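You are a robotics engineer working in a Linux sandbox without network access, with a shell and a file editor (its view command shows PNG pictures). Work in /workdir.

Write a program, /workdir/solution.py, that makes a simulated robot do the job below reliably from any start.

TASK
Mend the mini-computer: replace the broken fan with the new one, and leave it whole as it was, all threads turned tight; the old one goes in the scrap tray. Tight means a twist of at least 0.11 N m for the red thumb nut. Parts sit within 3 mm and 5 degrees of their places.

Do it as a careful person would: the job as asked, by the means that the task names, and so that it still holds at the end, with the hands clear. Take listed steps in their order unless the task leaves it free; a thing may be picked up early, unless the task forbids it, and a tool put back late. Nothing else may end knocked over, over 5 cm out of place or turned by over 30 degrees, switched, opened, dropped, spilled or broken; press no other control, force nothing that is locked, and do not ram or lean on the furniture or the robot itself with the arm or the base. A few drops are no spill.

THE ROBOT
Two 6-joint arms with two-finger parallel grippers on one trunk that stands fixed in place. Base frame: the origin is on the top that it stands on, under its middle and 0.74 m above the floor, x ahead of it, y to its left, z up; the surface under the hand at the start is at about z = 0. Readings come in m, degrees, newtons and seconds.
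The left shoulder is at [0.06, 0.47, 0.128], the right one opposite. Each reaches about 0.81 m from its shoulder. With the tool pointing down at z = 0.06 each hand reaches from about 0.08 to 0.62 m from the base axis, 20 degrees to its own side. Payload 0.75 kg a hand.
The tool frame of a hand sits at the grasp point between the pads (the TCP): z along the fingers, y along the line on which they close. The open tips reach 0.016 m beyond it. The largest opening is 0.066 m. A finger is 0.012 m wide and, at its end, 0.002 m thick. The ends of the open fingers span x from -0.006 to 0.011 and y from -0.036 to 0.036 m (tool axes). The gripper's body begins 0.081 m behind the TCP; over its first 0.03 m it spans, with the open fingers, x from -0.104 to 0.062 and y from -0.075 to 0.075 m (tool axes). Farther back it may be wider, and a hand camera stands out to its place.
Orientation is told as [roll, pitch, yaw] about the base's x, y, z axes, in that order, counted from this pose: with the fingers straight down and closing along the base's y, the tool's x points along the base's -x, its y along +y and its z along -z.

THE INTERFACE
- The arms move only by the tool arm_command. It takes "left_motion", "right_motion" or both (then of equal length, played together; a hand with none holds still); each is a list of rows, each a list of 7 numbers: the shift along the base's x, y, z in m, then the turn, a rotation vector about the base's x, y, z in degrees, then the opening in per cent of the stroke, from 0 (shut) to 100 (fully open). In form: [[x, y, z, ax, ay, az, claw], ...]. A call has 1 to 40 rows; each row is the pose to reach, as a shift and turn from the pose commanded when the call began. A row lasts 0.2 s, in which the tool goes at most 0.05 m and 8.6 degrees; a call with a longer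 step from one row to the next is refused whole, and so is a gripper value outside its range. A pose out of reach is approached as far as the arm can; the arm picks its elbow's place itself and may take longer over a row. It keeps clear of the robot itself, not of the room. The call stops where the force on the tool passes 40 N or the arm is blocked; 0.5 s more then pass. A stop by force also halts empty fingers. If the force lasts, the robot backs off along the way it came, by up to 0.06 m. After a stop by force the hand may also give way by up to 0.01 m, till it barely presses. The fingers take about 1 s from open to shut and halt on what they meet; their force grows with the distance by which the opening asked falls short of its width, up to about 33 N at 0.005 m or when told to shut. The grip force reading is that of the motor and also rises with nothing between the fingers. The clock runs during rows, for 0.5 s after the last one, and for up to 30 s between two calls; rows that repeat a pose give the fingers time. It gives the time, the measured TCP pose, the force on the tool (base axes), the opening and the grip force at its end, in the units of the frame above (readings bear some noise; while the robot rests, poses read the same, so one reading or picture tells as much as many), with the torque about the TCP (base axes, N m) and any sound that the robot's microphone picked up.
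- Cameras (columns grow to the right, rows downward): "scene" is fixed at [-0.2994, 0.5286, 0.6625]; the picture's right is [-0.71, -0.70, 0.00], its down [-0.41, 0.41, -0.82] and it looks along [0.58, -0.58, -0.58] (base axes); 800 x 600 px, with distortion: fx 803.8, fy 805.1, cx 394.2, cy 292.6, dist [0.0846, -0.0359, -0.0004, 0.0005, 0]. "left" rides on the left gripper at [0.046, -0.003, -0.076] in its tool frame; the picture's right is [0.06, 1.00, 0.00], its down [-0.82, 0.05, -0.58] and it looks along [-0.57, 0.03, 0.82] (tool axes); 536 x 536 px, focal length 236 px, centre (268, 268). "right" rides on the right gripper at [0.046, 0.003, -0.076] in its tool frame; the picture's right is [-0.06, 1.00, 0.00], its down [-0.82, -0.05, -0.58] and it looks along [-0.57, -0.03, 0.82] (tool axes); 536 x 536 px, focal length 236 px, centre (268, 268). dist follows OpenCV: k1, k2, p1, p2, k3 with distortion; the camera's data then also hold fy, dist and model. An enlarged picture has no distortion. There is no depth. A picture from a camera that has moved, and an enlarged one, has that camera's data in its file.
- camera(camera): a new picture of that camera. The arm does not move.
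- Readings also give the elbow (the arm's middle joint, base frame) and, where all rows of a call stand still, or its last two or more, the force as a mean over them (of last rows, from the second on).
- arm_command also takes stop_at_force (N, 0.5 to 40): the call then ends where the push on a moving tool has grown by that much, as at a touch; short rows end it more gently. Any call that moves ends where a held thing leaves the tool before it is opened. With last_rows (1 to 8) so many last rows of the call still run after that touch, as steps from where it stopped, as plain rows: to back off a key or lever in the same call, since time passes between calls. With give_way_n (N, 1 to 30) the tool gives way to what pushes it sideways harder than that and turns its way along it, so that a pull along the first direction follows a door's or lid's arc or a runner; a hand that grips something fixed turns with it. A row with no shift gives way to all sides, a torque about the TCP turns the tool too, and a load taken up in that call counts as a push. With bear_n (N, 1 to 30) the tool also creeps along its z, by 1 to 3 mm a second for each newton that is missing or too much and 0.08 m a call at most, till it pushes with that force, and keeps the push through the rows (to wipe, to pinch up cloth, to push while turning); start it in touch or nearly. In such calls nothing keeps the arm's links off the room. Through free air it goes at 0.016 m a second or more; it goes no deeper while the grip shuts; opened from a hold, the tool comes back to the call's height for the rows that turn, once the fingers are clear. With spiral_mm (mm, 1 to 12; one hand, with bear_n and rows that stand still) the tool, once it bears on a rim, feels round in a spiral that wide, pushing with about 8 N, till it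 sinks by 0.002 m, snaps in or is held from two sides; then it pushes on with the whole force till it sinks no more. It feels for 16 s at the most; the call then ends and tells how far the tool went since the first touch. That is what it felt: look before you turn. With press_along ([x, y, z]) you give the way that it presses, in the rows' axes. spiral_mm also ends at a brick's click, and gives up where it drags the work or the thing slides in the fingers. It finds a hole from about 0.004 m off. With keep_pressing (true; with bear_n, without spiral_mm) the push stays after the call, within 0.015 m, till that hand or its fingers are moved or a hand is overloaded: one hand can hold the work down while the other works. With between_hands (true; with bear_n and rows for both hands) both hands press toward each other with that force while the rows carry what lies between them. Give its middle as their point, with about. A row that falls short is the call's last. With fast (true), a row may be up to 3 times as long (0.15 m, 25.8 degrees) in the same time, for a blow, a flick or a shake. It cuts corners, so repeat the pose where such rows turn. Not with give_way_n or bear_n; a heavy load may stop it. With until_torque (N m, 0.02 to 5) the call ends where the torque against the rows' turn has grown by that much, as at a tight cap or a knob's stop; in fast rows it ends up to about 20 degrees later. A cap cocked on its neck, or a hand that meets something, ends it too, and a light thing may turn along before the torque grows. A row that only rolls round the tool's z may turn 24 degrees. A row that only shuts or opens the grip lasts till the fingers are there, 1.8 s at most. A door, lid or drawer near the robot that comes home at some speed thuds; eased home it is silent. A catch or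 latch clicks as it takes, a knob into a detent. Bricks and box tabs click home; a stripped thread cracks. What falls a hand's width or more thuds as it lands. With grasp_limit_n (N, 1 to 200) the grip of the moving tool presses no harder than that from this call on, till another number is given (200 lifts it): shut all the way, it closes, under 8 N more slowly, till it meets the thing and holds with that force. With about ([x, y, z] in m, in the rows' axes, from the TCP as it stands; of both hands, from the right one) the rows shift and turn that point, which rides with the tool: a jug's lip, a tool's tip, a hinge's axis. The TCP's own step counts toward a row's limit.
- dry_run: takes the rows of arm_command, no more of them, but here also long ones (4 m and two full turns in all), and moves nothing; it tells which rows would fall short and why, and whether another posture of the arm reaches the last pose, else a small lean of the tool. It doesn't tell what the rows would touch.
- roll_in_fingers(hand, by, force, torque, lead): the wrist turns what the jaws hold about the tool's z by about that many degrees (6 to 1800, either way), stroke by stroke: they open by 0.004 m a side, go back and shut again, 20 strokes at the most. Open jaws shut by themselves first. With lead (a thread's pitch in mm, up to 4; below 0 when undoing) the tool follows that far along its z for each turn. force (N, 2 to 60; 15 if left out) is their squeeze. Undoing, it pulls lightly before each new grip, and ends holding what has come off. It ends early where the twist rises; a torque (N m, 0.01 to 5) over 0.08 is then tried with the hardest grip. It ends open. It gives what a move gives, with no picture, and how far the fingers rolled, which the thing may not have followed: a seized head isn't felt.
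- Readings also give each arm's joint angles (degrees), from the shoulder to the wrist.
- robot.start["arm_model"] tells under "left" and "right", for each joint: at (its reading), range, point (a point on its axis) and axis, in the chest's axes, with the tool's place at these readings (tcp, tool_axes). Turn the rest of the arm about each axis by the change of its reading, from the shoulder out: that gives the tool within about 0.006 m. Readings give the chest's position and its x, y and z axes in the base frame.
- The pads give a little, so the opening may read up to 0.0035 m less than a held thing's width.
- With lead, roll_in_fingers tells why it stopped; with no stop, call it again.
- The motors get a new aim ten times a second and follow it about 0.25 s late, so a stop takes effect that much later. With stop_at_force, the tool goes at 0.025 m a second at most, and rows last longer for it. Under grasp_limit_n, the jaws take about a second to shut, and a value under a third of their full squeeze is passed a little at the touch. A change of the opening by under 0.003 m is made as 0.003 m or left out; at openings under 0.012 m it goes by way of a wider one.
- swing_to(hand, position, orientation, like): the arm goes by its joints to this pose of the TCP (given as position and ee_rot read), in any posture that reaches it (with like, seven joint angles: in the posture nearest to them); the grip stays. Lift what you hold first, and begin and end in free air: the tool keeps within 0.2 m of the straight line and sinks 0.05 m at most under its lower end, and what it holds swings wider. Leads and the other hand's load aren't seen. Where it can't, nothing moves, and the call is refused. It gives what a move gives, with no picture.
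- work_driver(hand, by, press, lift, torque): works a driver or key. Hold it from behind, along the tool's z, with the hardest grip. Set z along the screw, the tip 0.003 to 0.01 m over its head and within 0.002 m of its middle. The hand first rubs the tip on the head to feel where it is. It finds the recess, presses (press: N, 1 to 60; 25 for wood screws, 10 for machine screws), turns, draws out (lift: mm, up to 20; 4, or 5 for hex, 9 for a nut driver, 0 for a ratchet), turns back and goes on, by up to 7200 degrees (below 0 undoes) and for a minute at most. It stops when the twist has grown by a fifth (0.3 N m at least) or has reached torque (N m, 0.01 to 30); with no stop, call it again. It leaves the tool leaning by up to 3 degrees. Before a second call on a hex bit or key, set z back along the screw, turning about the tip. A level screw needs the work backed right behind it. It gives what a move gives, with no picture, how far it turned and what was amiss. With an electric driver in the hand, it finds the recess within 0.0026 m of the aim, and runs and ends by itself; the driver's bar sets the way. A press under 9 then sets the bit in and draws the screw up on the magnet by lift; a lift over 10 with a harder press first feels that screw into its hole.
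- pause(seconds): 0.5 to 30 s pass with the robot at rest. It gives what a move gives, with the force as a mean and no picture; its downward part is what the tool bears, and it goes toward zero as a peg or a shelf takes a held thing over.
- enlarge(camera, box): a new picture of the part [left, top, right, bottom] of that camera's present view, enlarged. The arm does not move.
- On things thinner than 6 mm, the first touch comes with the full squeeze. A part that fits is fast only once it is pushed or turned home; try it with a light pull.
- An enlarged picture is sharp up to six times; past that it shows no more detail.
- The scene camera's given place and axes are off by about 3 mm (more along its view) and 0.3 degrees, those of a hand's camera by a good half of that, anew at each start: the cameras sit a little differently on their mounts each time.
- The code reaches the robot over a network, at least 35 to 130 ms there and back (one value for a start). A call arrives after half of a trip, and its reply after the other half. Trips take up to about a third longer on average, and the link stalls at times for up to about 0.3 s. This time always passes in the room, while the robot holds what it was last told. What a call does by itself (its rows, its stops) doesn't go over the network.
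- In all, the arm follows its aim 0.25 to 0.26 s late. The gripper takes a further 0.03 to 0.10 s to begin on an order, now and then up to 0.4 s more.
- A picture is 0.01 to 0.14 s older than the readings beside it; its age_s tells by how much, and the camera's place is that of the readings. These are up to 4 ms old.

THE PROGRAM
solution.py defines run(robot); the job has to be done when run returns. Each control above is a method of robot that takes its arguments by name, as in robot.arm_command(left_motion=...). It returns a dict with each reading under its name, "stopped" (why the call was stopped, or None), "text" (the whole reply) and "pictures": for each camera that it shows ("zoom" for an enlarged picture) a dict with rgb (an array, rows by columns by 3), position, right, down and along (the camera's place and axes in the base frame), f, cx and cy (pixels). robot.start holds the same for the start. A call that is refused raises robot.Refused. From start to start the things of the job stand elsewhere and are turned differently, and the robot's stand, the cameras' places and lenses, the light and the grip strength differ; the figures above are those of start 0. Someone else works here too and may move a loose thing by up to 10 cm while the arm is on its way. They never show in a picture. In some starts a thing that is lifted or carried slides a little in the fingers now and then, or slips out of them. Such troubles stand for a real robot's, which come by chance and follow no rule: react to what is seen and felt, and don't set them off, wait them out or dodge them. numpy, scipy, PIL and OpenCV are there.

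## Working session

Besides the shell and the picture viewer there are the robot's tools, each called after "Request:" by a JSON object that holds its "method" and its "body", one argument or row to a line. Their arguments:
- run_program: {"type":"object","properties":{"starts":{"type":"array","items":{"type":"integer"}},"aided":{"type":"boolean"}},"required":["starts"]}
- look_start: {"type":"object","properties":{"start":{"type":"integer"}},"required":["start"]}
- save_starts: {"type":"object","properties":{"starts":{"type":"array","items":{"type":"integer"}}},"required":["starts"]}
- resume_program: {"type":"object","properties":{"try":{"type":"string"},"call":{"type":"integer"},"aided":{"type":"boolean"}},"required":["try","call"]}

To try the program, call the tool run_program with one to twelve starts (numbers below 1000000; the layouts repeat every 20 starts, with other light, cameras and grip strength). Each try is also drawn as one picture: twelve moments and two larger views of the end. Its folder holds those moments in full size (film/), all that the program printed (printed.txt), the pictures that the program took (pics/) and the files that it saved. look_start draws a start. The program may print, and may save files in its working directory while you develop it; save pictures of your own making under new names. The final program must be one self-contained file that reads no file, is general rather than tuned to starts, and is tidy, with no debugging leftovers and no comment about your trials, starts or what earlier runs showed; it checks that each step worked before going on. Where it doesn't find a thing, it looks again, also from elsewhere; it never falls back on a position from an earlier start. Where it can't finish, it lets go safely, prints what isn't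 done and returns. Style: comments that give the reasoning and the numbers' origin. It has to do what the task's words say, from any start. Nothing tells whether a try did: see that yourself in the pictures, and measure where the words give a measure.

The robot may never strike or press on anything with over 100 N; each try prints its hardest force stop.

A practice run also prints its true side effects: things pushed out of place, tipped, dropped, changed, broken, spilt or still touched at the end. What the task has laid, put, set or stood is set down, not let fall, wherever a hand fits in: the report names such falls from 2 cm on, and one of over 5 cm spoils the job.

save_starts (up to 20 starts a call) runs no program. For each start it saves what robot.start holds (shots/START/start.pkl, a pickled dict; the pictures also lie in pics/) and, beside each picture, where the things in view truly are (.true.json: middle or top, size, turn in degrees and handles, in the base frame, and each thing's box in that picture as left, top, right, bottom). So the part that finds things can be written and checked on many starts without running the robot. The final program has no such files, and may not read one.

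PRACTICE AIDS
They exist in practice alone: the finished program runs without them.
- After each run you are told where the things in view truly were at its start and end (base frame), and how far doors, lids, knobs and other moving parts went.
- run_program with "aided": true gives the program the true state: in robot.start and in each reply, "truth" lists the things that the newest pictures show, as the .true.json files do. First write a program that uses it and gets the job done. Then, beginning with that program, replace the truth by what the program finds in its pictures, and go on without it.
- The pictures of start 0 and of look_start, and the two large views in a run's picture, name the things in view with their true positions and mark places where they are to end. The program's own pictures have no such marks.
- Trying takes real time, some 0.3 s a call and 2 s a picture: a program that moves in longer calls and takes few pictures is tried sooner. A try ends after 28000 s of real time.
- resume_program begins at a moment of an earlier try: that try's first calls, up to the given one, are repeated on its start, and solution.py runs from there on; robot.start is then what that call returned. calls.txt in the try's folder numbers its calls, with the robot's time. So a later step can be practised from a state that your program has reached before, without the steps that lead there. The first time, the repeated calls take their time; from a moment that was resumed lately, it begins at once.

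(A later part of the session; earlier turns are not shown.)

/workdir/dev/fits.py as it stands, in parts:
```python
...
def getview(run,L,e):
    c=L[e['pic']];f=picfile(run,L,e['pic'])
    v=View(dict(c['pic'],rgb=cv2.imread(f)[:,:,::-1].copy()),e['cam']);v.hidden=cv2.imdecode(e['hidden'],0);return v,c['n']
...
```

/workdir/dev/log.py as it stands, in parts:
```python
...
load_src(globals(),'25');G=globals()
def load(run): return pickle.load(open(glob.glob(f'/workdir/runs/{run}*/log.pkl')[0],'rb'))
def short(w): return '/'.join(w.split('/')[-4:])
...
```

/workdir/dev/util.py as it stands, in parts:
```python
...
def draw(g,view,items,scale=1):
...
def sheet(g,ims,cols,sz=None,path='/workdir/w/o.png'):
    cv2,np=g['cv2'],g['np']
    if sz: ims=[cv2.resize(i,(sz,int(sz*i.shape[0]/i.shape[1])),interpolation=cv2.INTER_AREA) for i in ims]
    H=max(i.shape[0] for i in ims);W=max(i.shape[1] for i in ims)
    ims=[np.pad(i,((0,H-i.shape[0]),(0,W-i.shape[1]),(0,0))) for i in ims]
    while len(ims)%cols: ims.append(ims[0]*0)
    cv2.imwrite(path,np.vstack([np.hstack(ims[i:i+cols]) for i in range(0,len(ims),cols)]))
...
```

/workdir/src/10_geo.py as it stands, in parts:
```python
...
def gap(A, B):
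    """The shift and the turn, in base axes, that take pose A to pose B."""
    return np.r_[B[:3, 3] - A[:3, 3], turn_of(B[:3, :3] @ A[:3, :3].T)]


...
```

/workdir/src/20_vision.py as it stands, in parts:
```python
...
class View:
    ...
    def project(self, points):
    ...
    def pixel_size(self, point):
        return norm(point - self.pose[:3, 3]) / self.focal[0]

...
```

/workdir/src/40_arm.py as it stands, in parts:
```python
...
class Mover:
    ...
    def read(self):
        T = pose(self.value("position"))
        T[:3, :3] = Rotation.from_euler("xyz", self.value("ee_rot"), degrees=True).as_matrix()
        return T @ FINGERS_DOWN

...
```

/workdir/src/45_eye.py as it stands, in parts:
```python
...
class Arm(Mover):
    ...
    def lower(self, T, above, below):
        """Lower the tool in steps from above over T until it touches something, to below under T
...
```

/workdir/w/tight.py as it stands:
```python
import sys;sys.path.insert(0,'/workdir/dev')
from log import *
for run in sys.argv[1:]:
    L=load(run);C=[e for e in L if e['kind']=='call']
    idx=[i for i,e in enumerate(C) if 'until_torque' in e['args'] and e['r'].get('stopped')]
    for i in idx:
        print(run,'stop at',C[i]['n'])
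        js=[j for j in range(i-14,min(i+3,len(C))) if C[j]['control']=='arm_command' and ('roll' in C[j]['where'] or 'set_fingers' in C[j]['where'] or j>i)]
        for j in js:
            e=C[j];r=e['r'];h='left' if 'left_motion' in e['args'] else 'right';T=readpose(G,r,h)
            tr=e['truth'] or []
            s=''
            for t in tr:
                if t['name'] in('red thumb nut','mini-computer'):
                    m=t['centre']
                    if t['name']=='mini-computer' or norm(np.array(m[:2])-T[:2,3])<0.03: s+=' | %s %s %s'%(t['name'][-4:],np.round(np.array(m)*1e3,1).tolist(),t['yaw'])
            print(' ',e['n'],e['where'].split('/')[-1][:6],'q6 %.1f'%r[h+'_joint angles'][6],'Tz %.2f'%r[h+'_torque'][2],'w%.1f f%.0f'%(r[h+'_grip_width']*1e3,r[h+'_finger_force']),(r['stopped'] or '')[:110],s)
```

```bash
cd /workdir && cat w/v2.py; cat dev/fits.py; cat dev/util.py; python3 dev/log.py 022_start2 412 456 -f | cut -c1-170;  python3 dev/log.py 022_start13 400 420 -f | cut -c1-170
```

```text
import sys;sys.path.insert(0,'/workdir/dev')
from fits import *
# usage: v2.py size cols run:i,i run:i ... ; crops round the shape; -r repeats the fit; -n no marks
ims=[];sz=int(sys.argv[1]);cols=int(sys.argv[2])
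for a in [x for x in sys.argv[3:] if x[0]!='-']:
    run,ii=a.split(':');L=load(run)
    for i in map(int,ii.split(',')):
        e=L[i];v,n=getview(run,L,e);E=G[e['shape']].edges;T,m=e['pose'],e['match']
        if '-r' in sys.argv: f=locate(v,G[e['shape']],e['guess'],e['doubt']);T,m=f.pose,f.match
        im=draw(G,v,[] if '-n' in sys.argv else [(E,T)],3);uv=np.clip(v.crossing(E,T)[1],0,v.size)*3;c=(uv.max(0)+uv.min(0))/2;h=int(max((uv.max(0)-uv.min(0)).max()*.58,100))
        if '-w' in sys.argv: c,h=v.size*1.5,int(v.size[0]*1.5)
        im=cv2.resize(cv2.getRectSubPix(im,(2*h,2*h),tuple(map(float,c))),(sz,sz),interpolation=cv2.INTER_AREA);cv2.putText(im,f"{run[-3:]}#{i} m{m:.2f}",(4,14),0,.45,(0,255,255));ims.append(im)
sheet(G,ims,cols)
"""fits.py run cols size fit-indices...: draws fits"""
import sys;sys.path.insert(0,'/workdir/dev')
from log import *
def picfile(run,L,i):
    fs=sorted([f for f in glob.glob(glob.glob(f'/workdir/runs/{run}*')[0]+'/pics/*.png') if not f.split('/')[-1].startswith('000_')],key=lambda f:int(f.split('/')[-1].split('_')[0]))
    return fs[sum('pic' in x and x['kind']=='call' for x in L[:i])]
def getview(run,L,e):
    c=L[e['pic']];f=picfile(run,L,e['pic'])
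    v=View(dict(c['pic'],rgb=cv2.imread(f)[:,:,::-1].copy()),e['cam']);v.hidden=cv2.imdecode(e['hidden'],0);return v,c['n']
if __name__=='__main__':
    run=sys.argv[1];L=load(run);ims=[];sz=int(sys.argv[3]);crop='-c' in sys.argv
    for i in [x for x in sys.argv[4:] if x[0]!='-']:
        e=L[int(i)];v,n=getview(run,L,e);E=G[e['shape']].edges
        k=2 if crop else 1
        im=draw(G,v,[(E,e['pose'])],k)
        if crop:
            uv=v.crossing(E,e['pose'])[1]*k;c=(uv.max(0)+uv.min(0))/2;h=int(max((uv.max(0)-uv.min(0)).max()*.65,80));im=cv2.getRectSubPix(im,(2*h,2*h),tuple(map(float,c)))
        im=cv2.resize(im,(sz,int(sz*im.shape[0]/im.shape[1])),interpolation=cv2.INTER_AREA);cv2.putText(im,f"#{i} n{n} m{e['match']:.2f}",(4,14),0,.45,(0,255,255));ims.append(im)
    sheet(G,ims,int(sys.argv[2]))
import glob,pickle,json,sys
def load_src(g,upto='99'):
    for f in sorted(glob.glob('/workdir/src/*.py')):
        if f.split('/')[-1][:2]<=upto: exec(compile(open(f).read(),f,'exec'),g)
    g['np'].set_printoptions(precision=2,suppress=True,linewidth=200)
def draw(g,view,items,scale=1):
    cv2,np=g['cv2'],g['np']
    im=view.data['rgb'][:,:,::-1].copy();im=(255*(im/255)**0.8).astype(np.uint8)
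    im[view.hidden>0]=(im[view.hidden>0]*0.7+[60,0,0]).astype(np.uint8)
    im=cv2.resize(im,None,fx=scale,fy=scale,interpolation=cv2.INTER_CUBIC)
    for (E,T),col in zip(items,[(0,255,0),(255,0,255),(0,255,255),(255,255,0)]*5):
        for a in view.crossing(E,T)[1]:
            if abs(a).max()<3000: cv2.circle(im,(int((a[0]+.5)*scale*16-8),int((a[1]+.5)*scale*16-8)),12,col,-1,cv2.LINE_AA,4)
    return im
def sheet(g,ims,cols,sz=None,path='/workdir/w/o.png'):
    cv2,np=g['cv2'],g['np']
    if sz: ims=[cv2.resize(i,(sz,int(sz*i.shape[0]/i.shape[1])),interpolation=cv2.INTER_AREA) for i in ims]
    H=max(i.shape[0] for i in ims);W=max(i.shape[1] for i in ims)
    ims=[np.pad(i,((0,H-i.shape[0]),(0,W-i.shape[1]),(0,0))) for i in ims]
    while len(ims)%cols: ims.append(ims[0]*0)
    cv2.imwrite(path,np.vstack([np.hstack(ims[i:i+cols]) for i in range(0,len(ims),cols)]))
def plots(grid,cols,w=260,h=230,path='/workdir/w/o.png',line=False):
    """grid: list of (title,[(x,y),...])"""
    import cv2,numpy as np
    ims=[];C=[(0,0,220),(0,160,0),(220,0,0),(0,160,220),(200,0,200),(160,160,0),(0,0,0),(120,120,120),(0,90,140)]
    for t,S in grid:
        im=np.full((h,w,3),255,np.uint8);S=[(np.array(x,float),np.array(y,float)) for x,y in S]
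        X=np.concatenate([x for x,y in S]);Y=np.concatenate([y for x,y in S]);x0,x1,y0,y1=X.min(),X.max()+1e-9,Y.min(),Y.max()+1e-9
        f=lambda x,y:(int(8+(x-x0)/(x1-x0)*(w-16)),int(h-16-(y-y0)/(y1-y0)*(h-34)))
        cv2.line(im,f(x0,0),f(x1,0),(200,200,200));cv2.line(im,f(0,y0),f(0,y1),(200,200,200))
        for i,(x,y) in enumerate(S):
            for k,(a,b) in enumerate(zip(x,y)):
                cv2.circle(im,f(a,b),2,C[i%9],-1)
                if line and k: cv2.line(im,f(x[k-1],y[k-1]),f(a,b),C[i%9])
        cv2.putText(im,f'{t} y {y0:.2f}..{y1:.2f}',(3,12),0,.42,(0,0,0));cv2.putText(im,f'x {x0:.2f}..{x1:.2f}',(3,h-3),0,.42,(0,0,0));cv2.rectangle(im,(0,0),(w,h),(0,0,0));ims.append(im)
    while len(ims)%cols: ims.append(ims[0]*0)
    cv2.imwrite(path,np.vstack([np.hstack(ims[i:i+cols]) for i in range(0,len(ims),cols)]))
def readpose(g,r,h):
    T=g['pose'](r[h+'_position']);T[:3,:3]=g['Rotation'].from_euler('xyz',r[h+'_ee_rot'],degrees=True).as_matrix();return T@g['FINGERS_DOWN']
def rectify(g,v,T,z,half,res,c=(0,0)):
    cv2,np=g['cv2'],g['np'];a=np.arange(-half,half+1e-6,res);X,Y=np.meshgrid(a+c[0],-a+c[1])
    uv=v.project(g['apply'](T,np.stack([X,Y,0*X+z],-1)*1e-3)).astype(np.float32)
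    return cv2.remap(v.data['rgb'][:,:,::-1].copy(),uv,None,cv2.INTER_CUBIC)
413 STOP stopped in row 5 (right hand): the held thing left the tool; the commanded pose is now the measured one
   413 MISHAP scrap_old_fan/travel/__init__ ('the broken fan slipped out of the fingers',)
   420 fit#691 recover/_s/survey/find FAR_OLD_FAN (308.8 -162.0 -0.7 y-7.3 t0.0) d [28.8, -222.0, -0.7, 0.0, 0.0, 53.3] m0.56 s1.00
   425 fit#701 fetch/take/approach/look CASE (325.1 -4.4 -0.9 y-87.8 t2.1) d [0.6, 0.1, -0.9, -0.6, 2.0, -0.6] m0.81 s1.00
   425 fit#702 fetch/take/approach/look OLD_FAN (313.9 -162.2 -0.7 y-8.0 t0.0) d [5.1, -0.3, -0.7, 0.0, 0.0, -0.7] m0.67 s1.00
   427 fit#706 fetch/take/approach/look OLD_FAN (314.2 -161.9 0.0 y-8.1 t0.0) d [0.3, 0.4, 0.0, 0.0, -0.0, -0.1] m0.67 s1.00
   435 fit#721 /lift/picture/inspect_load OLD_FAN (316.6 -162.3 20.5 y-8.2 t0.2) d [-0.1, -0.7, 0.4, 0.5, -0.2, -0.1] m0.68 s0.89
   439 fit#729 /look/picture/inspect_load OLD_FAN (155.5 -144.8 52.2 y-30.1 t0.6) d [0.0, 0.0, 0.0, 0.1, -0.2, -0.0] m0.68 s0.89
   439 fit#730 scrap_old_fan/look TRAY (158.2 -146.1 0.4 y59.3 t0.1) d [5.2, -2.3, 0.4, 0.1, -0.1, -0.9] m1.00 s0.53
   441 fit#734 _down/picture/inspect_load OLD_FAN (159.0 -146.8 22.1 y-30.6 t0.3) d [0.0, 0.0, -0.1, 0.1, -0.1, -0.1] m0.68 s0.89
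   449 fit#749 crap_old_fan/set_down/look OLD_FAN (159.1 -144.9 3.8 y-30.4 t0.0) d [0.7, 0.1, -0.2, 0.0, 0.0, 0.4] m0.72 s1.00
   454 fit#758 fetch/take/approach/look NEW_FAN (318.4 -147.0 -0.0 y-0.1 t0.0) d [9.7, 15.3, -0.0, 0.0, -0.0, 7.1] m0.04 s1.00
   454 fit#759 fetch/take/approach/look NEW_FAN (184.5 -151.7 -4.2 y15.3 t0.1) d [-124.3, 10.7, -4.2, -0.1, 0.0, 22.4] m0.48 s1.00
   454 MISHAP fit/fetch/take/approach/look/__init__ ("the new fan isn't where it was",)
   401 fit#663 /lift/picture/inspect_load NEW_FAN (315.2 -149.7 22.3 y-10.6 t0.8) d [-0.6, 0.2, 0.7, 0.4, 0.7, -0.2] m0.74 s0.89
403 STOP stopped in row 6 (right hand): the held thing left the tool; the commanded pose is now the measured one
   403 MISHAP fit/enter/overlook/travel/__init__ ('the new fan slipped out of the fingers',)
   411 fit#678 recover/_s/survey/find FAR_NEW_FAN (223.0 39.7 -3.0 y15.6 t0.1) d [-57.0, -20.3, -3.0, -0.1, 0.1, -1.2] m0.58 s1.00
   416 fit#688 fetch/take/approach/look NEW_FAN (223.6 37.0 0.7 y15.6 t0.0) d [0.6, -2.6, 0.7, -0.0, -0.0, -0.1] m0.29 s1.00
   416 fit#689 fetch/take/approach/look NEW_FAN (162.5 9.3 -4.2 y17.2 t0.0) d [-60.5, -30.4, -4.2, -0.0, -0.0, 1.6] m0.34 s1.00
   416 MISHAP fit/fetch/take/approach/look/__init__ ("the new fan isn't where it was",)
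```

```bash
cd /workdir && python3 w/v2.py 420 3 022_start13:688,678 022_start2:701,691,706 022_start8:$(python3 dev/log.py 022_start8 340 366 -f | grep OLD_FAN | head -1 | sed 's/.*fit#\([0-9]*\).*/\1/') -n 2>&1 | tail -1; python3 - <<'E'
import sys;sys.path.insert(0,'/workdir/dev')
from fits import *
ims=[]
for run,i,c,h in (('022_start13',688,(250,-11,30),.1),('022_start13',678,(250,-11,30),.12),('022_start2',691,(323,2,30),.12),('022_start2',701,(300,0,30),.1),('022_start2',706,(314,-162,6),.04),('022_start8',None,None,.1)):
    L=load(run)
    if i is None:
        i=[k for k,e in enumerate(L) if e['kind']=='fit' and e['shape']=='CASE_SHAPE' and e['where'].startswith('scrap')][0];c=L[i]['pose'][:3,3]*1e3+[0,0,30]
    v,n=getview(run,L,L[i]);im=draw(G,v,[],3);p=np.array(c)*1e-3;uv=v.project(p)*3;hh=int(h/v.pixel_size(p)*3)
    ims.append(cv2.resize(cv2.getRectSubPix(im,(2*hh,2*hh),tuple(map(float,uv))),(440,440),interpolation=cv2.INTER_AREA))
sheet(G,ims,3)
E
```

```text
ValueError: invalid literal for int() with base 10: ''
```

View /workdir/w/o.png

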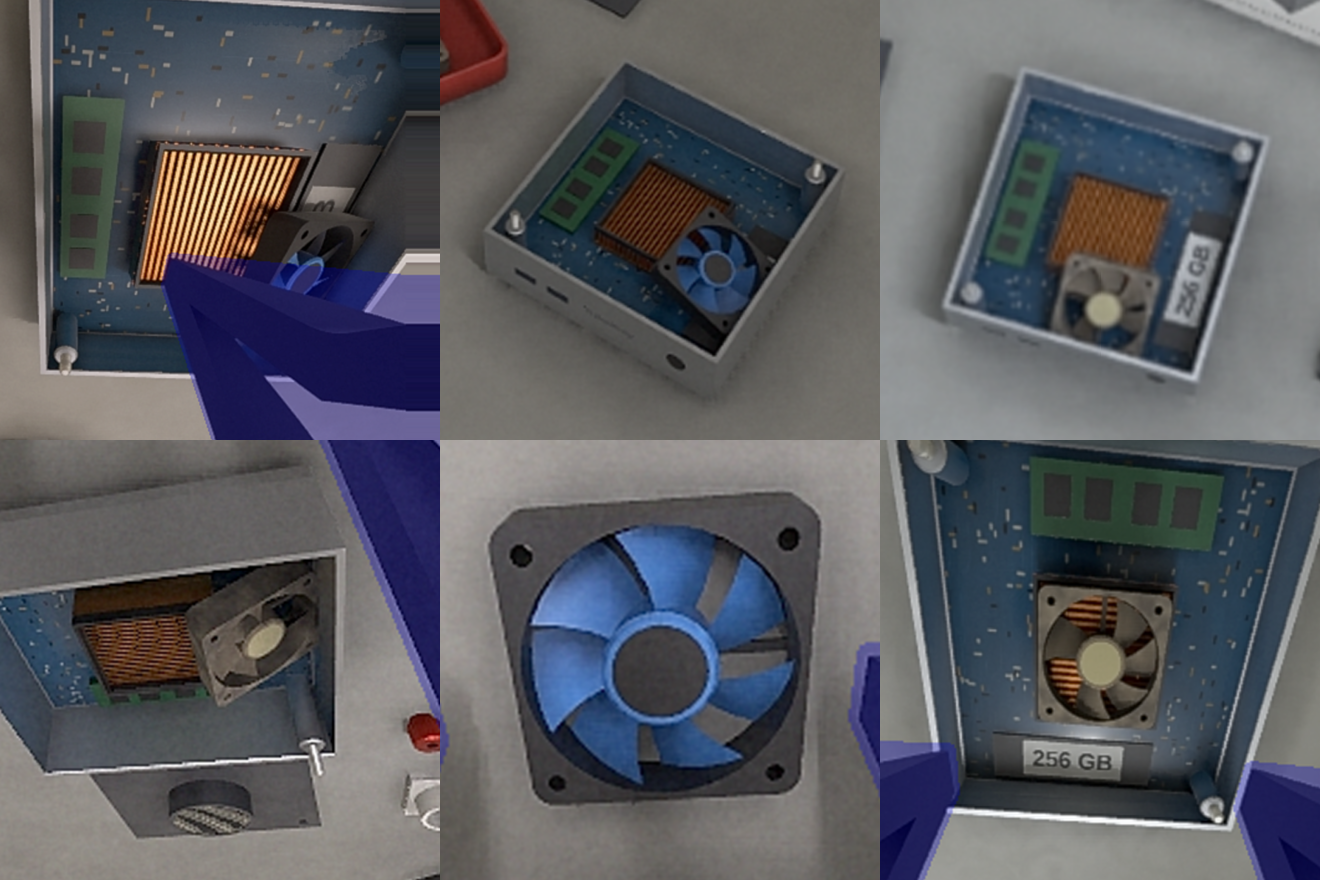

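```bash
cd /workdir && python3 dev/log.py 022_start17 13 38 | cut -c1-175; python3 - <<'E'
import pickle,numpy as np
L=pickle.load(open('/workdir/runs/022_start17/log.pkl','rb'))
for e in L:
    if e['kind']=='call' and 20<=e['n']<=38: print(e['n'],[(t['centre'],t['yaw'],t['tilt'],t['foot_top_z'][0]) for t in e['truth'] if t['name']=='mini-computer'])
    if e['kind']=='init': m=e['start']['arm_model']['left'];print(m['range'],m['point'],m['axis'],m['tcp'],m['at'])
E
```

```text
13 t31 ove_case/take/approach/set_fingers l 1 (297.1 423.5 248.6 y0.0 t0.1) F [1, 0, 0] Tz 0.02 w66.0   
14 t39 take/approach/overlook/travel l 36 (355.9 128.1 202.5 y-162.8 t0.8) F [-4, 5, -2] Tz 0.02 w66.0   
15 t41 take/approach/overlook/travel l 6 (333.0 73.3 181.6 y170.1 t0.9) F [-4, 6, -3] Tz 0.02 w66.0   
16 t42 take/approach/overlook/travel l 2 (346.0 59.9 150.2 y169.7 t0.3) F [-4, 6, -1] Tz -0.02 w66.0   
   17 fit#29 ake/approach/overlook/look LID (354.3 52.8 41.5 y-54.4 t2.3) d [-0.8, -3.9, -0.5, -0.9, -2.1, 0.7] m0.87 s0.92
18 t44 move_case/take/approach/travel l 3 (348.9 55.8 83.9 y170.3 t2.0) F [1, 0, 3] Tz 0.01 w66.0   
   19 fit#33 ve_case/take/approach/look LID (349.9 54.4 41.5 y-54.7 t0.1) d [-0.4, -0.2, -0.5, 0.1, 0.1, -0.2] m0.90 s0.77
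20 t45 within_reach/move_case/take/settle l 1 (346.9 55.8 76.7 y170.3 t2.0) F [0, -1, 2] Tz 0.02 w66.0   
21 t46 within_reach/move_case/take/settle l 2 (347.4 54.7 62.6 y170.3 t2.0) F [0, 0, 2] Tz -0.03 w66.0   
22 t46 _within_reach/move_case/take/relax l 1 (347.5 54.4 62.1 y170.3 t2.2) F [3, -3, 1] Tz 0.02 w66.0   
23 t48 move_case/take/shut_on/set_fingers l 1 (347.3 54.7 61.8 y170.3 t2.2) F [2, -5, 1] Tz 0.04 w53.6   
24 t49 e_within_reach/move_case/take/lift l 3 (346.5 55.8 62.5 y170.5 t1.8) F [0, 0, -11] Tz 0.06 w53.6   
25 t50 e_within_reach/move_case/take/lift l 2 (344.5 58.7 66.3 y170.3 t1.1) F [-1, 1, -16] Tz 0.03 w53.6   
   26 fit#46 /lift/picture/inspect_load LID (346.8 58.7 47.0 y-54.7 t1.7) d [1.5, -0.4, 0.3, -0.3, -0.3, 0.0] m0.96 s0.67
27 t52 in_reach/move_case/set_down/travel l 2 (344.0 60.7 85.2 y170.3 t2.2) F [5, -5, -18] Tz -0.01 w53.6   
28 t54 in_reach/move_case/set_down/travel l 11 (332.0 41.5 91.3 y-114.9 t1.0) F [6, -8, -17] Tz 0.00 w53.6   
29 t55 in_reach/move_case/set_down/travel l 1 (331.9 43.5 76.7 y-115.0 t1.4) F [8, -14, -16] Tz 0.02 w53.6   
   30 fit#54 _down/picture/inspect_load LID (332.7 47.2 57.1 y19.9 t0.9) d [-0.0, -0.0, -0.1, -0.1, 0.1, -0.1] m0.93 s0.67
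31 t56 se_within_reach/move_case/set_down l 1 (333.3 42.3 70.0 y-115.1 t2.3) F [0, -1, -10] Tz 0.02 w53.6   
32 t57 hin_reach/move_case/set_down/lower l 1 (334.3 40.4 68.7 y-115.1 t2.3) F [-5, 7, -13] Tz -0.02 w53.6   
33 t58 se_within_reach/move_case/set_down l 2 (333.5 41.8 83.2 y-114.9 t1.1) F [6, -10, -19] Tz -0.01 w53.6   
   33 MISHAP bring_case_within_reach/move_case/set_down ('something lies where the case was to go',)
34 t59 recover/set_down/travel l 1 (333.0 42.5 96.0 y-114.9 t0.9) F [8, -11, -18] Tz -0.02 w53.6   
35 t60 recover/set_down/travel l 8 (322.4 65.1 63.4 y-115.1 t4.8) F [-7, 8, -6] Tz 0.16 w54.4 stopped in row 3 (left hand): the force on the tool passed its limit at 40 N (the
   35 MISHAP recover/set_down/travel ('the left arm was stopped (stopped in row 3 (left hand): the force on the tool passed its limit at 40 N (the readings are from after the 
36 t61 go_home/travel l 1 (322.0 64.7 70.4 y-115.1 t5.7) F [1, -1, -15] Tz -0.01 w54.0   
37 t62 go_home/travel/get_in_step l swing_to (322.6 64.2 70.8 y-115.1 t5.5) F [8, -13, -16] Tz -0.03 w54.0   
38 t63 go_home/travel l 4 (322.5 63.9 114.5 y-115.1 t8.0) F [-3, 5, -13] Tz 0.02 w53.6 stopped in row 4 (left hand): the arm was blocked; the commanded pose is now the measure
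   38 MISHAP go_home/travel ('the left arm was stopped (stopped in row 4 (left hand): the arm was blocked; the commanded pose is now the measured one)',)
[[-175.0, 175.0], [-104.0, 70.0], [0.0, 0.0], [2.0, 178.0], [-175.0, 175.0], [-105.0, 126.0], [-175.0, 175.0]] [[0.06, 0.47, -0.048], [0.06, 0.47, 0.0], [0.06, 0.47, 0.0], [0.1533, 0.3855, 0.2788], [0.3014, 0.2513, 0.2855], [0.3755, 0.1842, 0.2889], [0.3741, 0.185, 0.1842]] [[0.0, 0.0, -1.0], [0.6714, 0.7411, 0.0], [0.0, 0.0, 0.0], [0.6714, 0.7411, 0.0], [-0.7407, 0.671, -0.0338], [0.6715, 0.741, -0.0028], [0.013, -0.0079, 0.9999]] [0.373, 0.1857, 0.0892] [42.18, 13.08, 0.0, 74.99, 0.16, 92.79, 41.87]
20 [([0.355, 0.061, 0.027], -55.0, 0, 0.0)]
21 [([0.355, 0.061, 0.027], -55.0, 0, 0.0)]
22 [([0.355, 0.061, 0.027], -55.0, 0, 0.0)]
23 [([0.355, 0.061, 0.027], -55.0, 0, 0.0)]
24 [([0.354, 0.062, 0.027], -55.0, 0, 0.0)]
25 [([0.351, 0.066, 0.031], -55.0, 2, 0.002)]
26 [([0.351, 0.066, 0.031], -55.0, 2, 0.002)]
27 [([0.35, 0.069, 0.05], -55.0, 4, 0.019)]
28 [([0.337, 0.053, 0.056], 20.0, 1, 0.028)]
29 [([0.337, 0.055, 0.041], 20.0, 1, 0.014)]
30 [([0.337, 0.055, 0.041], 20.0, 1, 0.014)]
31 [([0.338, 0.053, 0.035], 20.0, 0, 0.008)]
32 [([0.339, 0.051, 0.033], 20.0, 0, 0.006)]
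33 [([0.338, 0.054, 0.048], 20.0, 1, 0.02)]
34 [([0.337, 0.055, 0.061], 20.0, 2, 0.031)]
35 [([0.326, 0.078, 0.028], 20.0, 2, 0.0)]
36 [([0.325, 0.078, 0.035], 20.0, 3, 0.006)]
37 [([0.326, 0.077, 0.036], 20.0, 2, 0.006)]
38 [([0.324, 0.078, 0.079], 20.0, 7, 0.041)]
```

View /workdir/runs/022_start17/film.png

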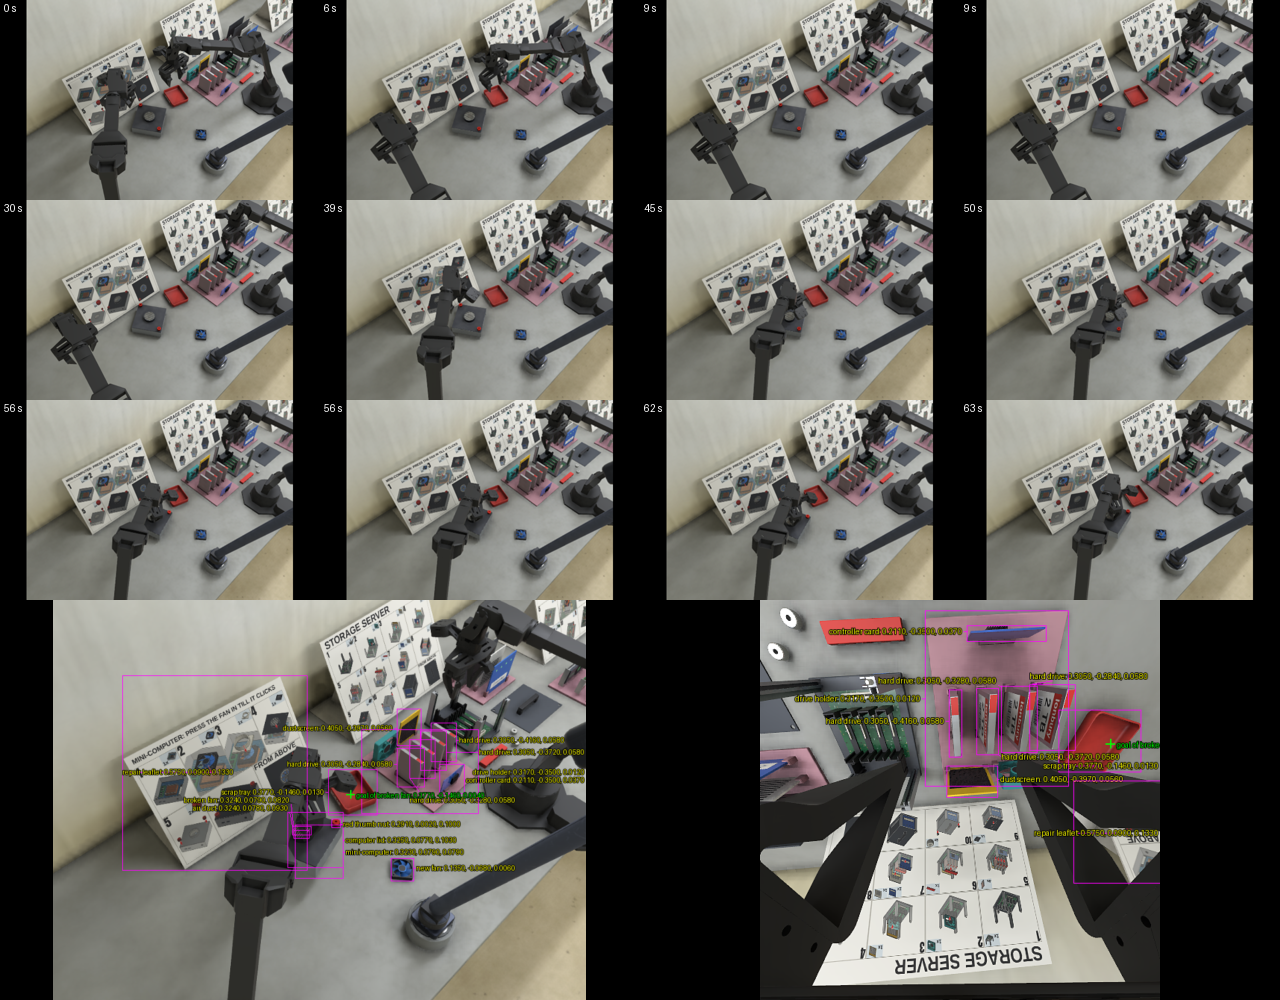

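```bash
cd /workdir && python3 dev/log.py 022_start11 569 577 | cut -c1-175; python3 dev/log.py 022_start11 447 455 -f | cut -c1-175; python3 dev/log.py 020_start3 -b | grep -B3 MISHAP; python3 w/tight.py 022_start1 022_start6 022_start9 | grep "roll\|stop at" | sed 's/(left hand).*measured one/STOP/; s/(right hand).*measured one/STOP/; s/| uter \[.*\] \(.*\) |  nut \[.*\]/c \1 n/' | awk '/stop at/{print;next} !seen[$1 $3 $4]++' | grep -v "w29\|w30\|w28" | cut -c1-120
```

```text
569 t690 fit/enter/aim/travel l 2 (291.6 392.2 89.7 y-89.2 t3.7) F [0, -1, -5] Tz 0.02 w53.6   
570 t694 fit/enter/aim/travel l 14 (354.0 0.3 82.7 y-90.0 t4.4) F [-5, 8, -2] Tz -0.03 w53.6   
571 t695 fit/enter/aim/travel l 1 (360.9 2.4 75.7 y-89.0 t4.4) F [5, -8, 0] Tz -0.01 w53.6   
   572 fit#990 /look/picture/inspect_load LID (360.8 5.0 54.2 y45.9 t0.2) d [0.0, 0.1, -0.0, 0.1, -0.1, -0.0] m0.69 s0.68
   572 fit#991 /look/picture/inspect_load LID (360.8 5.0 54.2 y45.9 t0.2) d [0.0, 0.1, -0.0, 0.1, -0.1, -0.0] m0.69 s0.68
   572 fit#992 fit/enter/aim/look CASE (357.1 51.5 -0.1 y46.2 t0.1) d [-0.2, -0.9, -0.1, 0.1, 0.0, 0.8] m0.83 s0.16
573 t698 fit/enter/aim/travel l 1 (361.1 1.9 86.7 y-88.9 t4.3) F [0, 2, -4] Tz 0.00 w53.6   
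574 t698 fit/enter/aim/travel l 2 (358.6 24.2 81.9 y-88.8 t4.3) F [6, -10, -1] Tz 0.02 w53.6   
575 t699 fit/enter/aim/travel l 1 (358.1 24.6 77.6 y-88.8 t4.3) F [7, -10, -2] Tz 0.03 w53.6   
   576 fit#1000 /look/picture/inspect_load LID (357.7 27.0 56.2 y46.2 t0.3) d [-0.0, 0.0, 0.0, 0.0, 0.0, 0.0] m0.66 s0.68
   576 fit#1001 /look/picture/inspect_load LID (357.7 27.0 56.2 y46.2 t0.3) d [-0.0, 0.0, 0.0, 0.0, 0.0, 0.0] m0.66 s0.68
   576 MISHAP fit/enter/aim/look/picture/inspect_load ('the lid sits badly in the fingers',)
577 t702 recover/set_down/travel l 1 (358.4 23.9 91.0 y-88.7 t4.4) F [0, 0, -4] Tz -0.03 w53.6   
   454 fit#759 fetch/take/approach/look NEW_FAN (210.6 -75.6 -0.0 y-9.7 t0.0) d [12.6, -19.5, -0.0, 0.0, -0.0, 4.3] m0.15 s1.00
   454 fit#760 fetch/take/approach/look NEW_FAN (204.8 -105.0 0.6 y-17.6 t0.0) d [6.9, -48.9, 0.6, -0.0, 0.0, -3.7] m0.80 s1.00
   454 MISHAP fit/fetch/take/approach ("the new fan keeps out of the left hand's way",)
413 t506 scrap_old_fan/travel
415 t0 scrap_old_fan/look
416 t512 scrap_old_fan/set_down
   422 MISHAP scrap_old_fan/set_down ('something lies where the broken fan was to go',)
022_start6 stop at 693
  679 roll q6 -108.3 Tz 0.04 w15.7 f33   c -99.0 n 128.0
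  686 roll q6 -28.6 Tz 0.03 w16.7 f33   c -99.0 n 47.0
  693 roll q6 -4.3 Tz -0.19 w15.7 f33 stopped in row 16 STOP  c -100.0 n 11.0
022_start6 stop at 698
  698 roll q6 34.3 Tz -0.12 w15.7 f33 stopped in row 6 STOP  c -100.0 n 6.0
022_start6 stop at 841
  829 roll q6 -86.6 Tz 0.03 w15.7 f33   c -100.0 n -30.0
  836 roll q6 -6.7 Tz 0.04 w16.7 f33   c -100.0 n -110.0
  841 roll q6 19.0 Tz -0.16 w15.7 f33 stopped in row 15 STOP  c -100.0 n -147.0
022_start6 stop at 848
  848 roll q6 54.5 Tz -0.13 w15.7 f33 stopped in row 7 STOP  c -100.0 n -157.0
022_start9 stop at 714
  700 roll q6 -92.6 Tz 0.01 w15.7 f33   c -127.0 n 12.0
  707 roll q6 -12.6 Tz -0.01 w16.7 f34   c -127.0 n -68.0
  714 roll q6 10.1 Tz -0.15 w15.7 f34 stopped in row 16 STOP  c -127.0 n -107.0
022_start9 stop at 721
  721 roll q6 53.0 Tz -0.17 w15.7 f33 stopped in row 5 STOP  c -127.0 n -109.0
022_start9 stop at 871
  857 roll q6 -101.2 Tz 0.04 w16.7 f33   c -128.0 n -114.0
  864 roll q6 -21.1 Tz 0.04 w15.7 f33   c -128.0 n 167.0
  871 roll q6 19.3 Tz -0.04 w16.4 f33 stopped in row 12 STOP  c -128.0 n 126.0
022_start9 stop at 876
  876 roll q6 55.2 Tz -0.07 w16.6 f32 stopped in row 3 STOP  c -128.0 n 120.0
```

```bash
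cd /workdir && python3 - <<'E'
import re
p='dev/log.py';s=open(p).read()
s=s.replace("glob.glob(f'/workdir/runs/{run}*/log.pkl')[0]","f'/workdir/runs/{run}/log.pkl'");open(p,'w').write(s)
p='dev/fits.py';s=open(p).read()
s=s.replace("glob.glob(f'/workdir/runs/{run}*')[0]","f'/workdir/runs/{run}'");open(p,'w').write(s)
E
cat > w/low.py <<'E'
import sys;sys.path.insert(0,'/workdir/dev')
from log import *
# each lower(): shortfall, force, true foot height of the load
for run in sys.argv[1:]:
    L=load(run);row=[];last=None
    for i,e in enumerate(L):
        if e['kind']=='drive' and e['where'].endswith('lower'):
            c=L[i-1];h=e['side'];ld=c['arms'][h]['load'];nm={'lid':'computer lid','thumb nut':'red thumb nut','case':'mini-computer'}.get(ld,ld)
            t=sorted([t for t in c['truth'] if t['name']==nm and 'centre' in t],key=lambda t:norm(t['centre'][:2]-e['T1'][:2,3]))
            if not row: head='%s %d %s %s r%.2f'%(run[4:],c['n'],e['where'].split('/')[-2][:5],ld[-4:],norm(e['T1'][:2,3]-[.06,.47 if h=='left' else -.47]))
            row.append('%.1f/%d/%s'%((e['T1'][2,3]-e['T'][2,3])*1e3,c['r'][h+'_ft_force'][2],t and int(round(t[0]['foot_top_z'][0]*1e3))))
        elif e['kind']=='drive' and row: print(head,' '.join(row));row=[]
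E
python3 w/low.py 020_start3 022_start1 022_start11 022_start19 022_start9
```

```text
start3 140 set_d  nut r0.48 -0.4/2/9 0.2/2/7 -1.4/0/2 0.2/0/1 2.0/8/0
start3 288 set_d  nut r0.31 -1.7/0/5 -0.9/2/3 -0.9/2/0 1.9/13/0
start3 320 set_d lid r0.26 0.1/1/7 0.5/1/4 0.9/1/2 2.0/7/0
start3 352 set_d duct r0.41 -0.4/0/9 -0.7/2/5 -0.4/2/2 0.1/5/0 2.7/9/0
start3 384 set_d  fan r0.48 -0.4/1/12 -0.5/1/9 -0.8/2/5 -0.3/1/3 -0.1/3/0 2.8/9/0
start3 420 set_d  fan r0.46 1.4/3/4 4.1/5/4
start3 428 set_d  fan r0.37 -0.6/1/8 -0.1/1/5 -0.4/1/2 0.4/4/0 2.9/8/0
start3 462 set_d  fan r0.45 1.5/4/4 3.8/13/4
start3 497 enter  fan r0.46 -0.4/2/26 1.2/8/25 4.0/14/25
start3 537 enter duct r0.46 -0.7/1/35 0.0/4/32 2.7/14/32
start3 572 enter lid r0.45 0.4/0/53 1.3/0/50 0.5/1/47 0.1/1/43 1.8/7/42
start3 604 enter  nut r0.52 -0.5/2/50 2.3/0/50 5.2/13/50
start3 752 enter  nut r0.40 2.6/4/53 5.6/16/53
start3 762 enter  nut r0.39 0.5/2/51 1.6/13/50
start1 151 set_d  nut r0.48 0.2/2/5 0.3/1/3 0.5/5/0 3.4/10/0
start1 297 set_d  nut r0.25 -0.1/2/6 0.4/3/3 0.4/8/0 3.0/23/0
start1 329 set_d lid r0.24 -0.8/1/5 0.3/0/3 0.2/2/0 0.8/2/0 2.0/8/0
start1 362 set_d duct r0.35 -1.0/3/6 -0.4/2/4 -0.6/2/1 1.6/11/0
start1 390 set_d  fan r0.55 -1.2/2/4 1.3/2/4 4.1/6/4
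start1 424 enter  fan r0.31 1.3/4/27 1.9/8/25
start1 464 enter duct r0.31 -0.3/4/34 0.3/4/32 2.8/14/32
start1 495 enter lid r0.32 -0.5/1/51 -0.5/1/48 -1.3/0/44 -0.1/0/42 2.4/12/42
start1 533 enter  nut r0.39 -1.2/2/50 1.6/11/50
start1 702 enter  nut r0.24 0.4/7/50 3.2/22/50
start11 31 set_d case r0.51 -3.0/-4/0 -0.0/-3/0 3.4/-6/0 6.5/-4/0
start11 169 set_d  nut r0.34 -1.0/2/5 -1.4/1/2 -0.3/5/0 2.4/15/0
start11 308 set_d  nut r0.46 -0.1/2/7 -0.7/2/4 -1.6/3/0 1.3/10/0 4.3/14/0
start11 341 set_d lid r0.24 -0.7/1/8 -1.0/2/5 -0.5/2/2 -0.3/4/0 0.9/9/0 3.5/24/0
start11 374 set_d duct r0.42 -0.6/2/10 -0.9/2/7 0.1/2/5 -0.1/2/2 0.9/9/0 3.8/15/0
start11 407 set_d  fan r0.47 -0.1/2/11 0.4/1/8 1.0/2/6 0.6/1/2 1.2/4/0 4.4/6/0
start11 440 set_d  fan r0.46 -0.2/2/7 0.1/2/4 2.8/7/4
start11 483 set_d  fan r0.48 -1.8/0/1 -0.2/4/0 2.7/6/0
start11 514 enter  fan r0.51 1.0/7/28 1.2/5/25 4.0/11/25
start11 548 enter duct r0.51 0.3/2/35 0.3/2/32 2.7/10/32
start11 582 set_d lid r0.45 0.3/-1/9 2.2/0/8 -0.8/0/1 0.8/0/1 3.0/9/0
start11 621 enter lid r0.52 2.5/0/54 2.7/0/51 5.0/1/50
start11 643 enter lid r0.51 1.7/0/53 -0.4/-2/49 -1.0/0/45 -0.2/0/43 1.7/4/42 4.5/8/42
start11 676 enter  nut r0.45 1.9/6/52 2.5/12/50
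start11 823 enter  nut r0.53 -0.3/1/51 1.7/9/50
start11 972 set_d case r0.51 -3.1/-5/0 -0.1/-6/0 3.1/-5/0 6.1/0/0
start19 141 set_d  nut r0.34 -0.6/1/7 -0.8/2/4 0.3/2/2 0.9/6/0 3.7/17/0
start19 281 set_d  nut r0.48 -2.4/0/7 0.2/0/6 -0.0/2/3 0.6/0/1 2.6/7/0
start19 314 set_d lid r0.27 -2.0/1/6 -0.2/1/6 -1.6/0/1 0.0/5/0 0.9/16/0 3.8/31/0
start19 347 set_d duct r0.43 -0.2/1/7 -0.2/2/4 2.2/1/4 1.3/7/0 4.0/4/0
start19 388 set_d  fan r0.54 -0.3/1/9 -0.9/1/6 -0.1/0/4 -0.8/3/0 2.1/3/0 4.8/9/0
start19 420 set_d  fan r0.47 -1.5/0/5 0.7/4/4 3.4/8/4
start19 457 enter  fan r0.44 -1.0/2/26 1.2/6/25 3.9/14/25
start19 493 enter duct r0.44 0.9/4/35 0.7/2/32 3.3/8/32
start19 526 enter lid r0.44 1.8/0/54 -0.1/0/48 -1.1/-1/45 -0.0/1/43 2.0/4/42
start19 564 enter  nut r0.37 -1.0/3/50 1.9/13/50
start19 719 enter  nut r0.52 1.0/11/53 3.9/13/53
start19 731 enter  nut r0.52 -2.3/0/50 0.6/-3/50 3.5/10/50
start9 144 set_d  nut r0.33 -1.5/2/6 -0.5/2/4 -0.4/2/1 1.3/8/0 4.2/18/0
start9 274 set_d  nut r0.34 -0.5/1/10 -0.2/1/7 -0.3/2/4 -0.3/2/1 1.3/9/0 4.3/15/0
start9 308 set_d lid r0.25 0.7/0/11 0.5/1/7 0.4/0/4 0.7/1/1 2.1/7/0
start9 340 set_d duct r0.29 0.5/1/7 0.7/2/4 0.6/2/1 2.5/7/0
start9 372 set_d  fan r0.48 0.7/2/11 0.7/2/8 0.4/1/5 0.4/2/2 1.6/4/0 4.4/13/0
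start9 412 set_d  fan r0.32 -0.1/0/7 0.2/4/4 2.4/11/4
start9 445 set_d  fan r0.48 -0.5/0/1 1.7/4/0 4.7/8/0
start9 483 enter  fan r0.43 0.7/5/28 1.0/9/25 3.9/14/25
start9 525 enter duct r0.43 -1.5/0/33 0.4/5/32 3.4/9/32
start9 564 enter lid r0.43 -0.1/7/52 0.7/0/50 0.2/1/47 0.3/0/44 1.3/4/42 4.2/15/42
start9 597 enter  nut r0.36 -0.3/3/52 0.4/7/50 3.3/16/50
start9 752 enter  nut r0.50 1.1/3/52 1.3/7/50 4.3/11/50
```

```bash
cd /workdir && cat > w/slide.py <<'E'
import sys;sys.path.insert(0,'/workdir/dev')
from log import *
for run in sys.argv[1:]:
    run=run.split('/')[-1];L=load(run);tot=0
    for i,e in enumerate(L):
        if e['kind']=='call': n=e['n']
        if e['kind']=='fit' and 'inspect_load' in e['where']:
            d=gap(e['guess'],e['pose']);tot+=1;first='/lift' in e['where']
            if norm(d[:3])>(3.5e-3 if first else 0.8e-3) or norm(d[3:])>(3 if first else 1.2) or e['match']<0.9*G[e['shape']].sure: print(run,n,'#%d'%i,e['where'][-42:-21],e['shape'][:-6],np.round(d*[1e3,1e3,1e3,1,1,1],1).tolist(),'m%.2f'%e['match'])
E
python3 w/slide.py runs/020_* runs/022_*
```

```text
022_start1 149 #232 unscrew/set_down NUT [0.2, 0.3, 0.8, -0.4, 0.1, -0.0] m0.80
022_start11 576 #1000 fit/enter/aim/look LID [-0.0, 0.0, 0.0, 0.0, 0.0, 0.0] m0.66
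022_start11 576 #1001 fit/enter/aim/look LID [-0.0, 0.0, 0.0, 0.0, 0.0, 0.0] m0.66
022_start11 678 #1208 height_over_seat/look NUT [0.3, 0.5, -0.9, -0.0, 0.1, 0.0] m0.83
022_start11 820 #1427 screw_on/enter/aim NUT [-0.3, 0.4, 0.9, -0.3, -0.2, 0.0] m0.75
022_start2 387 #630 put_aside/set_down DUCT [-0.0, 0.1, -0.4, 0.1, 0.3, -6.6] m0.75
022_start2 499 #847 fit/enter/aim/look NEW_FAN [-0.8, -0.2, -0.2, -0.2, -0.3, -0.3] m0.34
022_start2 499 #848 fit/enter/aim/look NEW_FAN [-0.4, 6.6, -0.9, -0.4, 0.4, -5.4] m0.38
022_start4 144 #223 unscrew/set_down NUT [0.1, 0.4, 1.0, -0.4, -0.0, 0.0] m0.64
022_start6 138 #211 unscrew/set_down NUT [-0.2, 0.3, 0.9, -0.4, -0.1, 0.0] m0.80
022_start8 484 #823 height_over_seat/look NEW_FAN [-0.2, 0.1, 0.1, 0.3, 1.3, 0.0] m0.79
022_start8 729 #1257 rew_on/enter/aim/look NUT [0.0, 0.0, -1.0, 0.2, 0.3, -0.0] m0.76
022_start9 142 #219 unscrew/set_down NUT [-0.2, 0.3, 0.8, -0.3, -0.2, 0.0] m0.72
```

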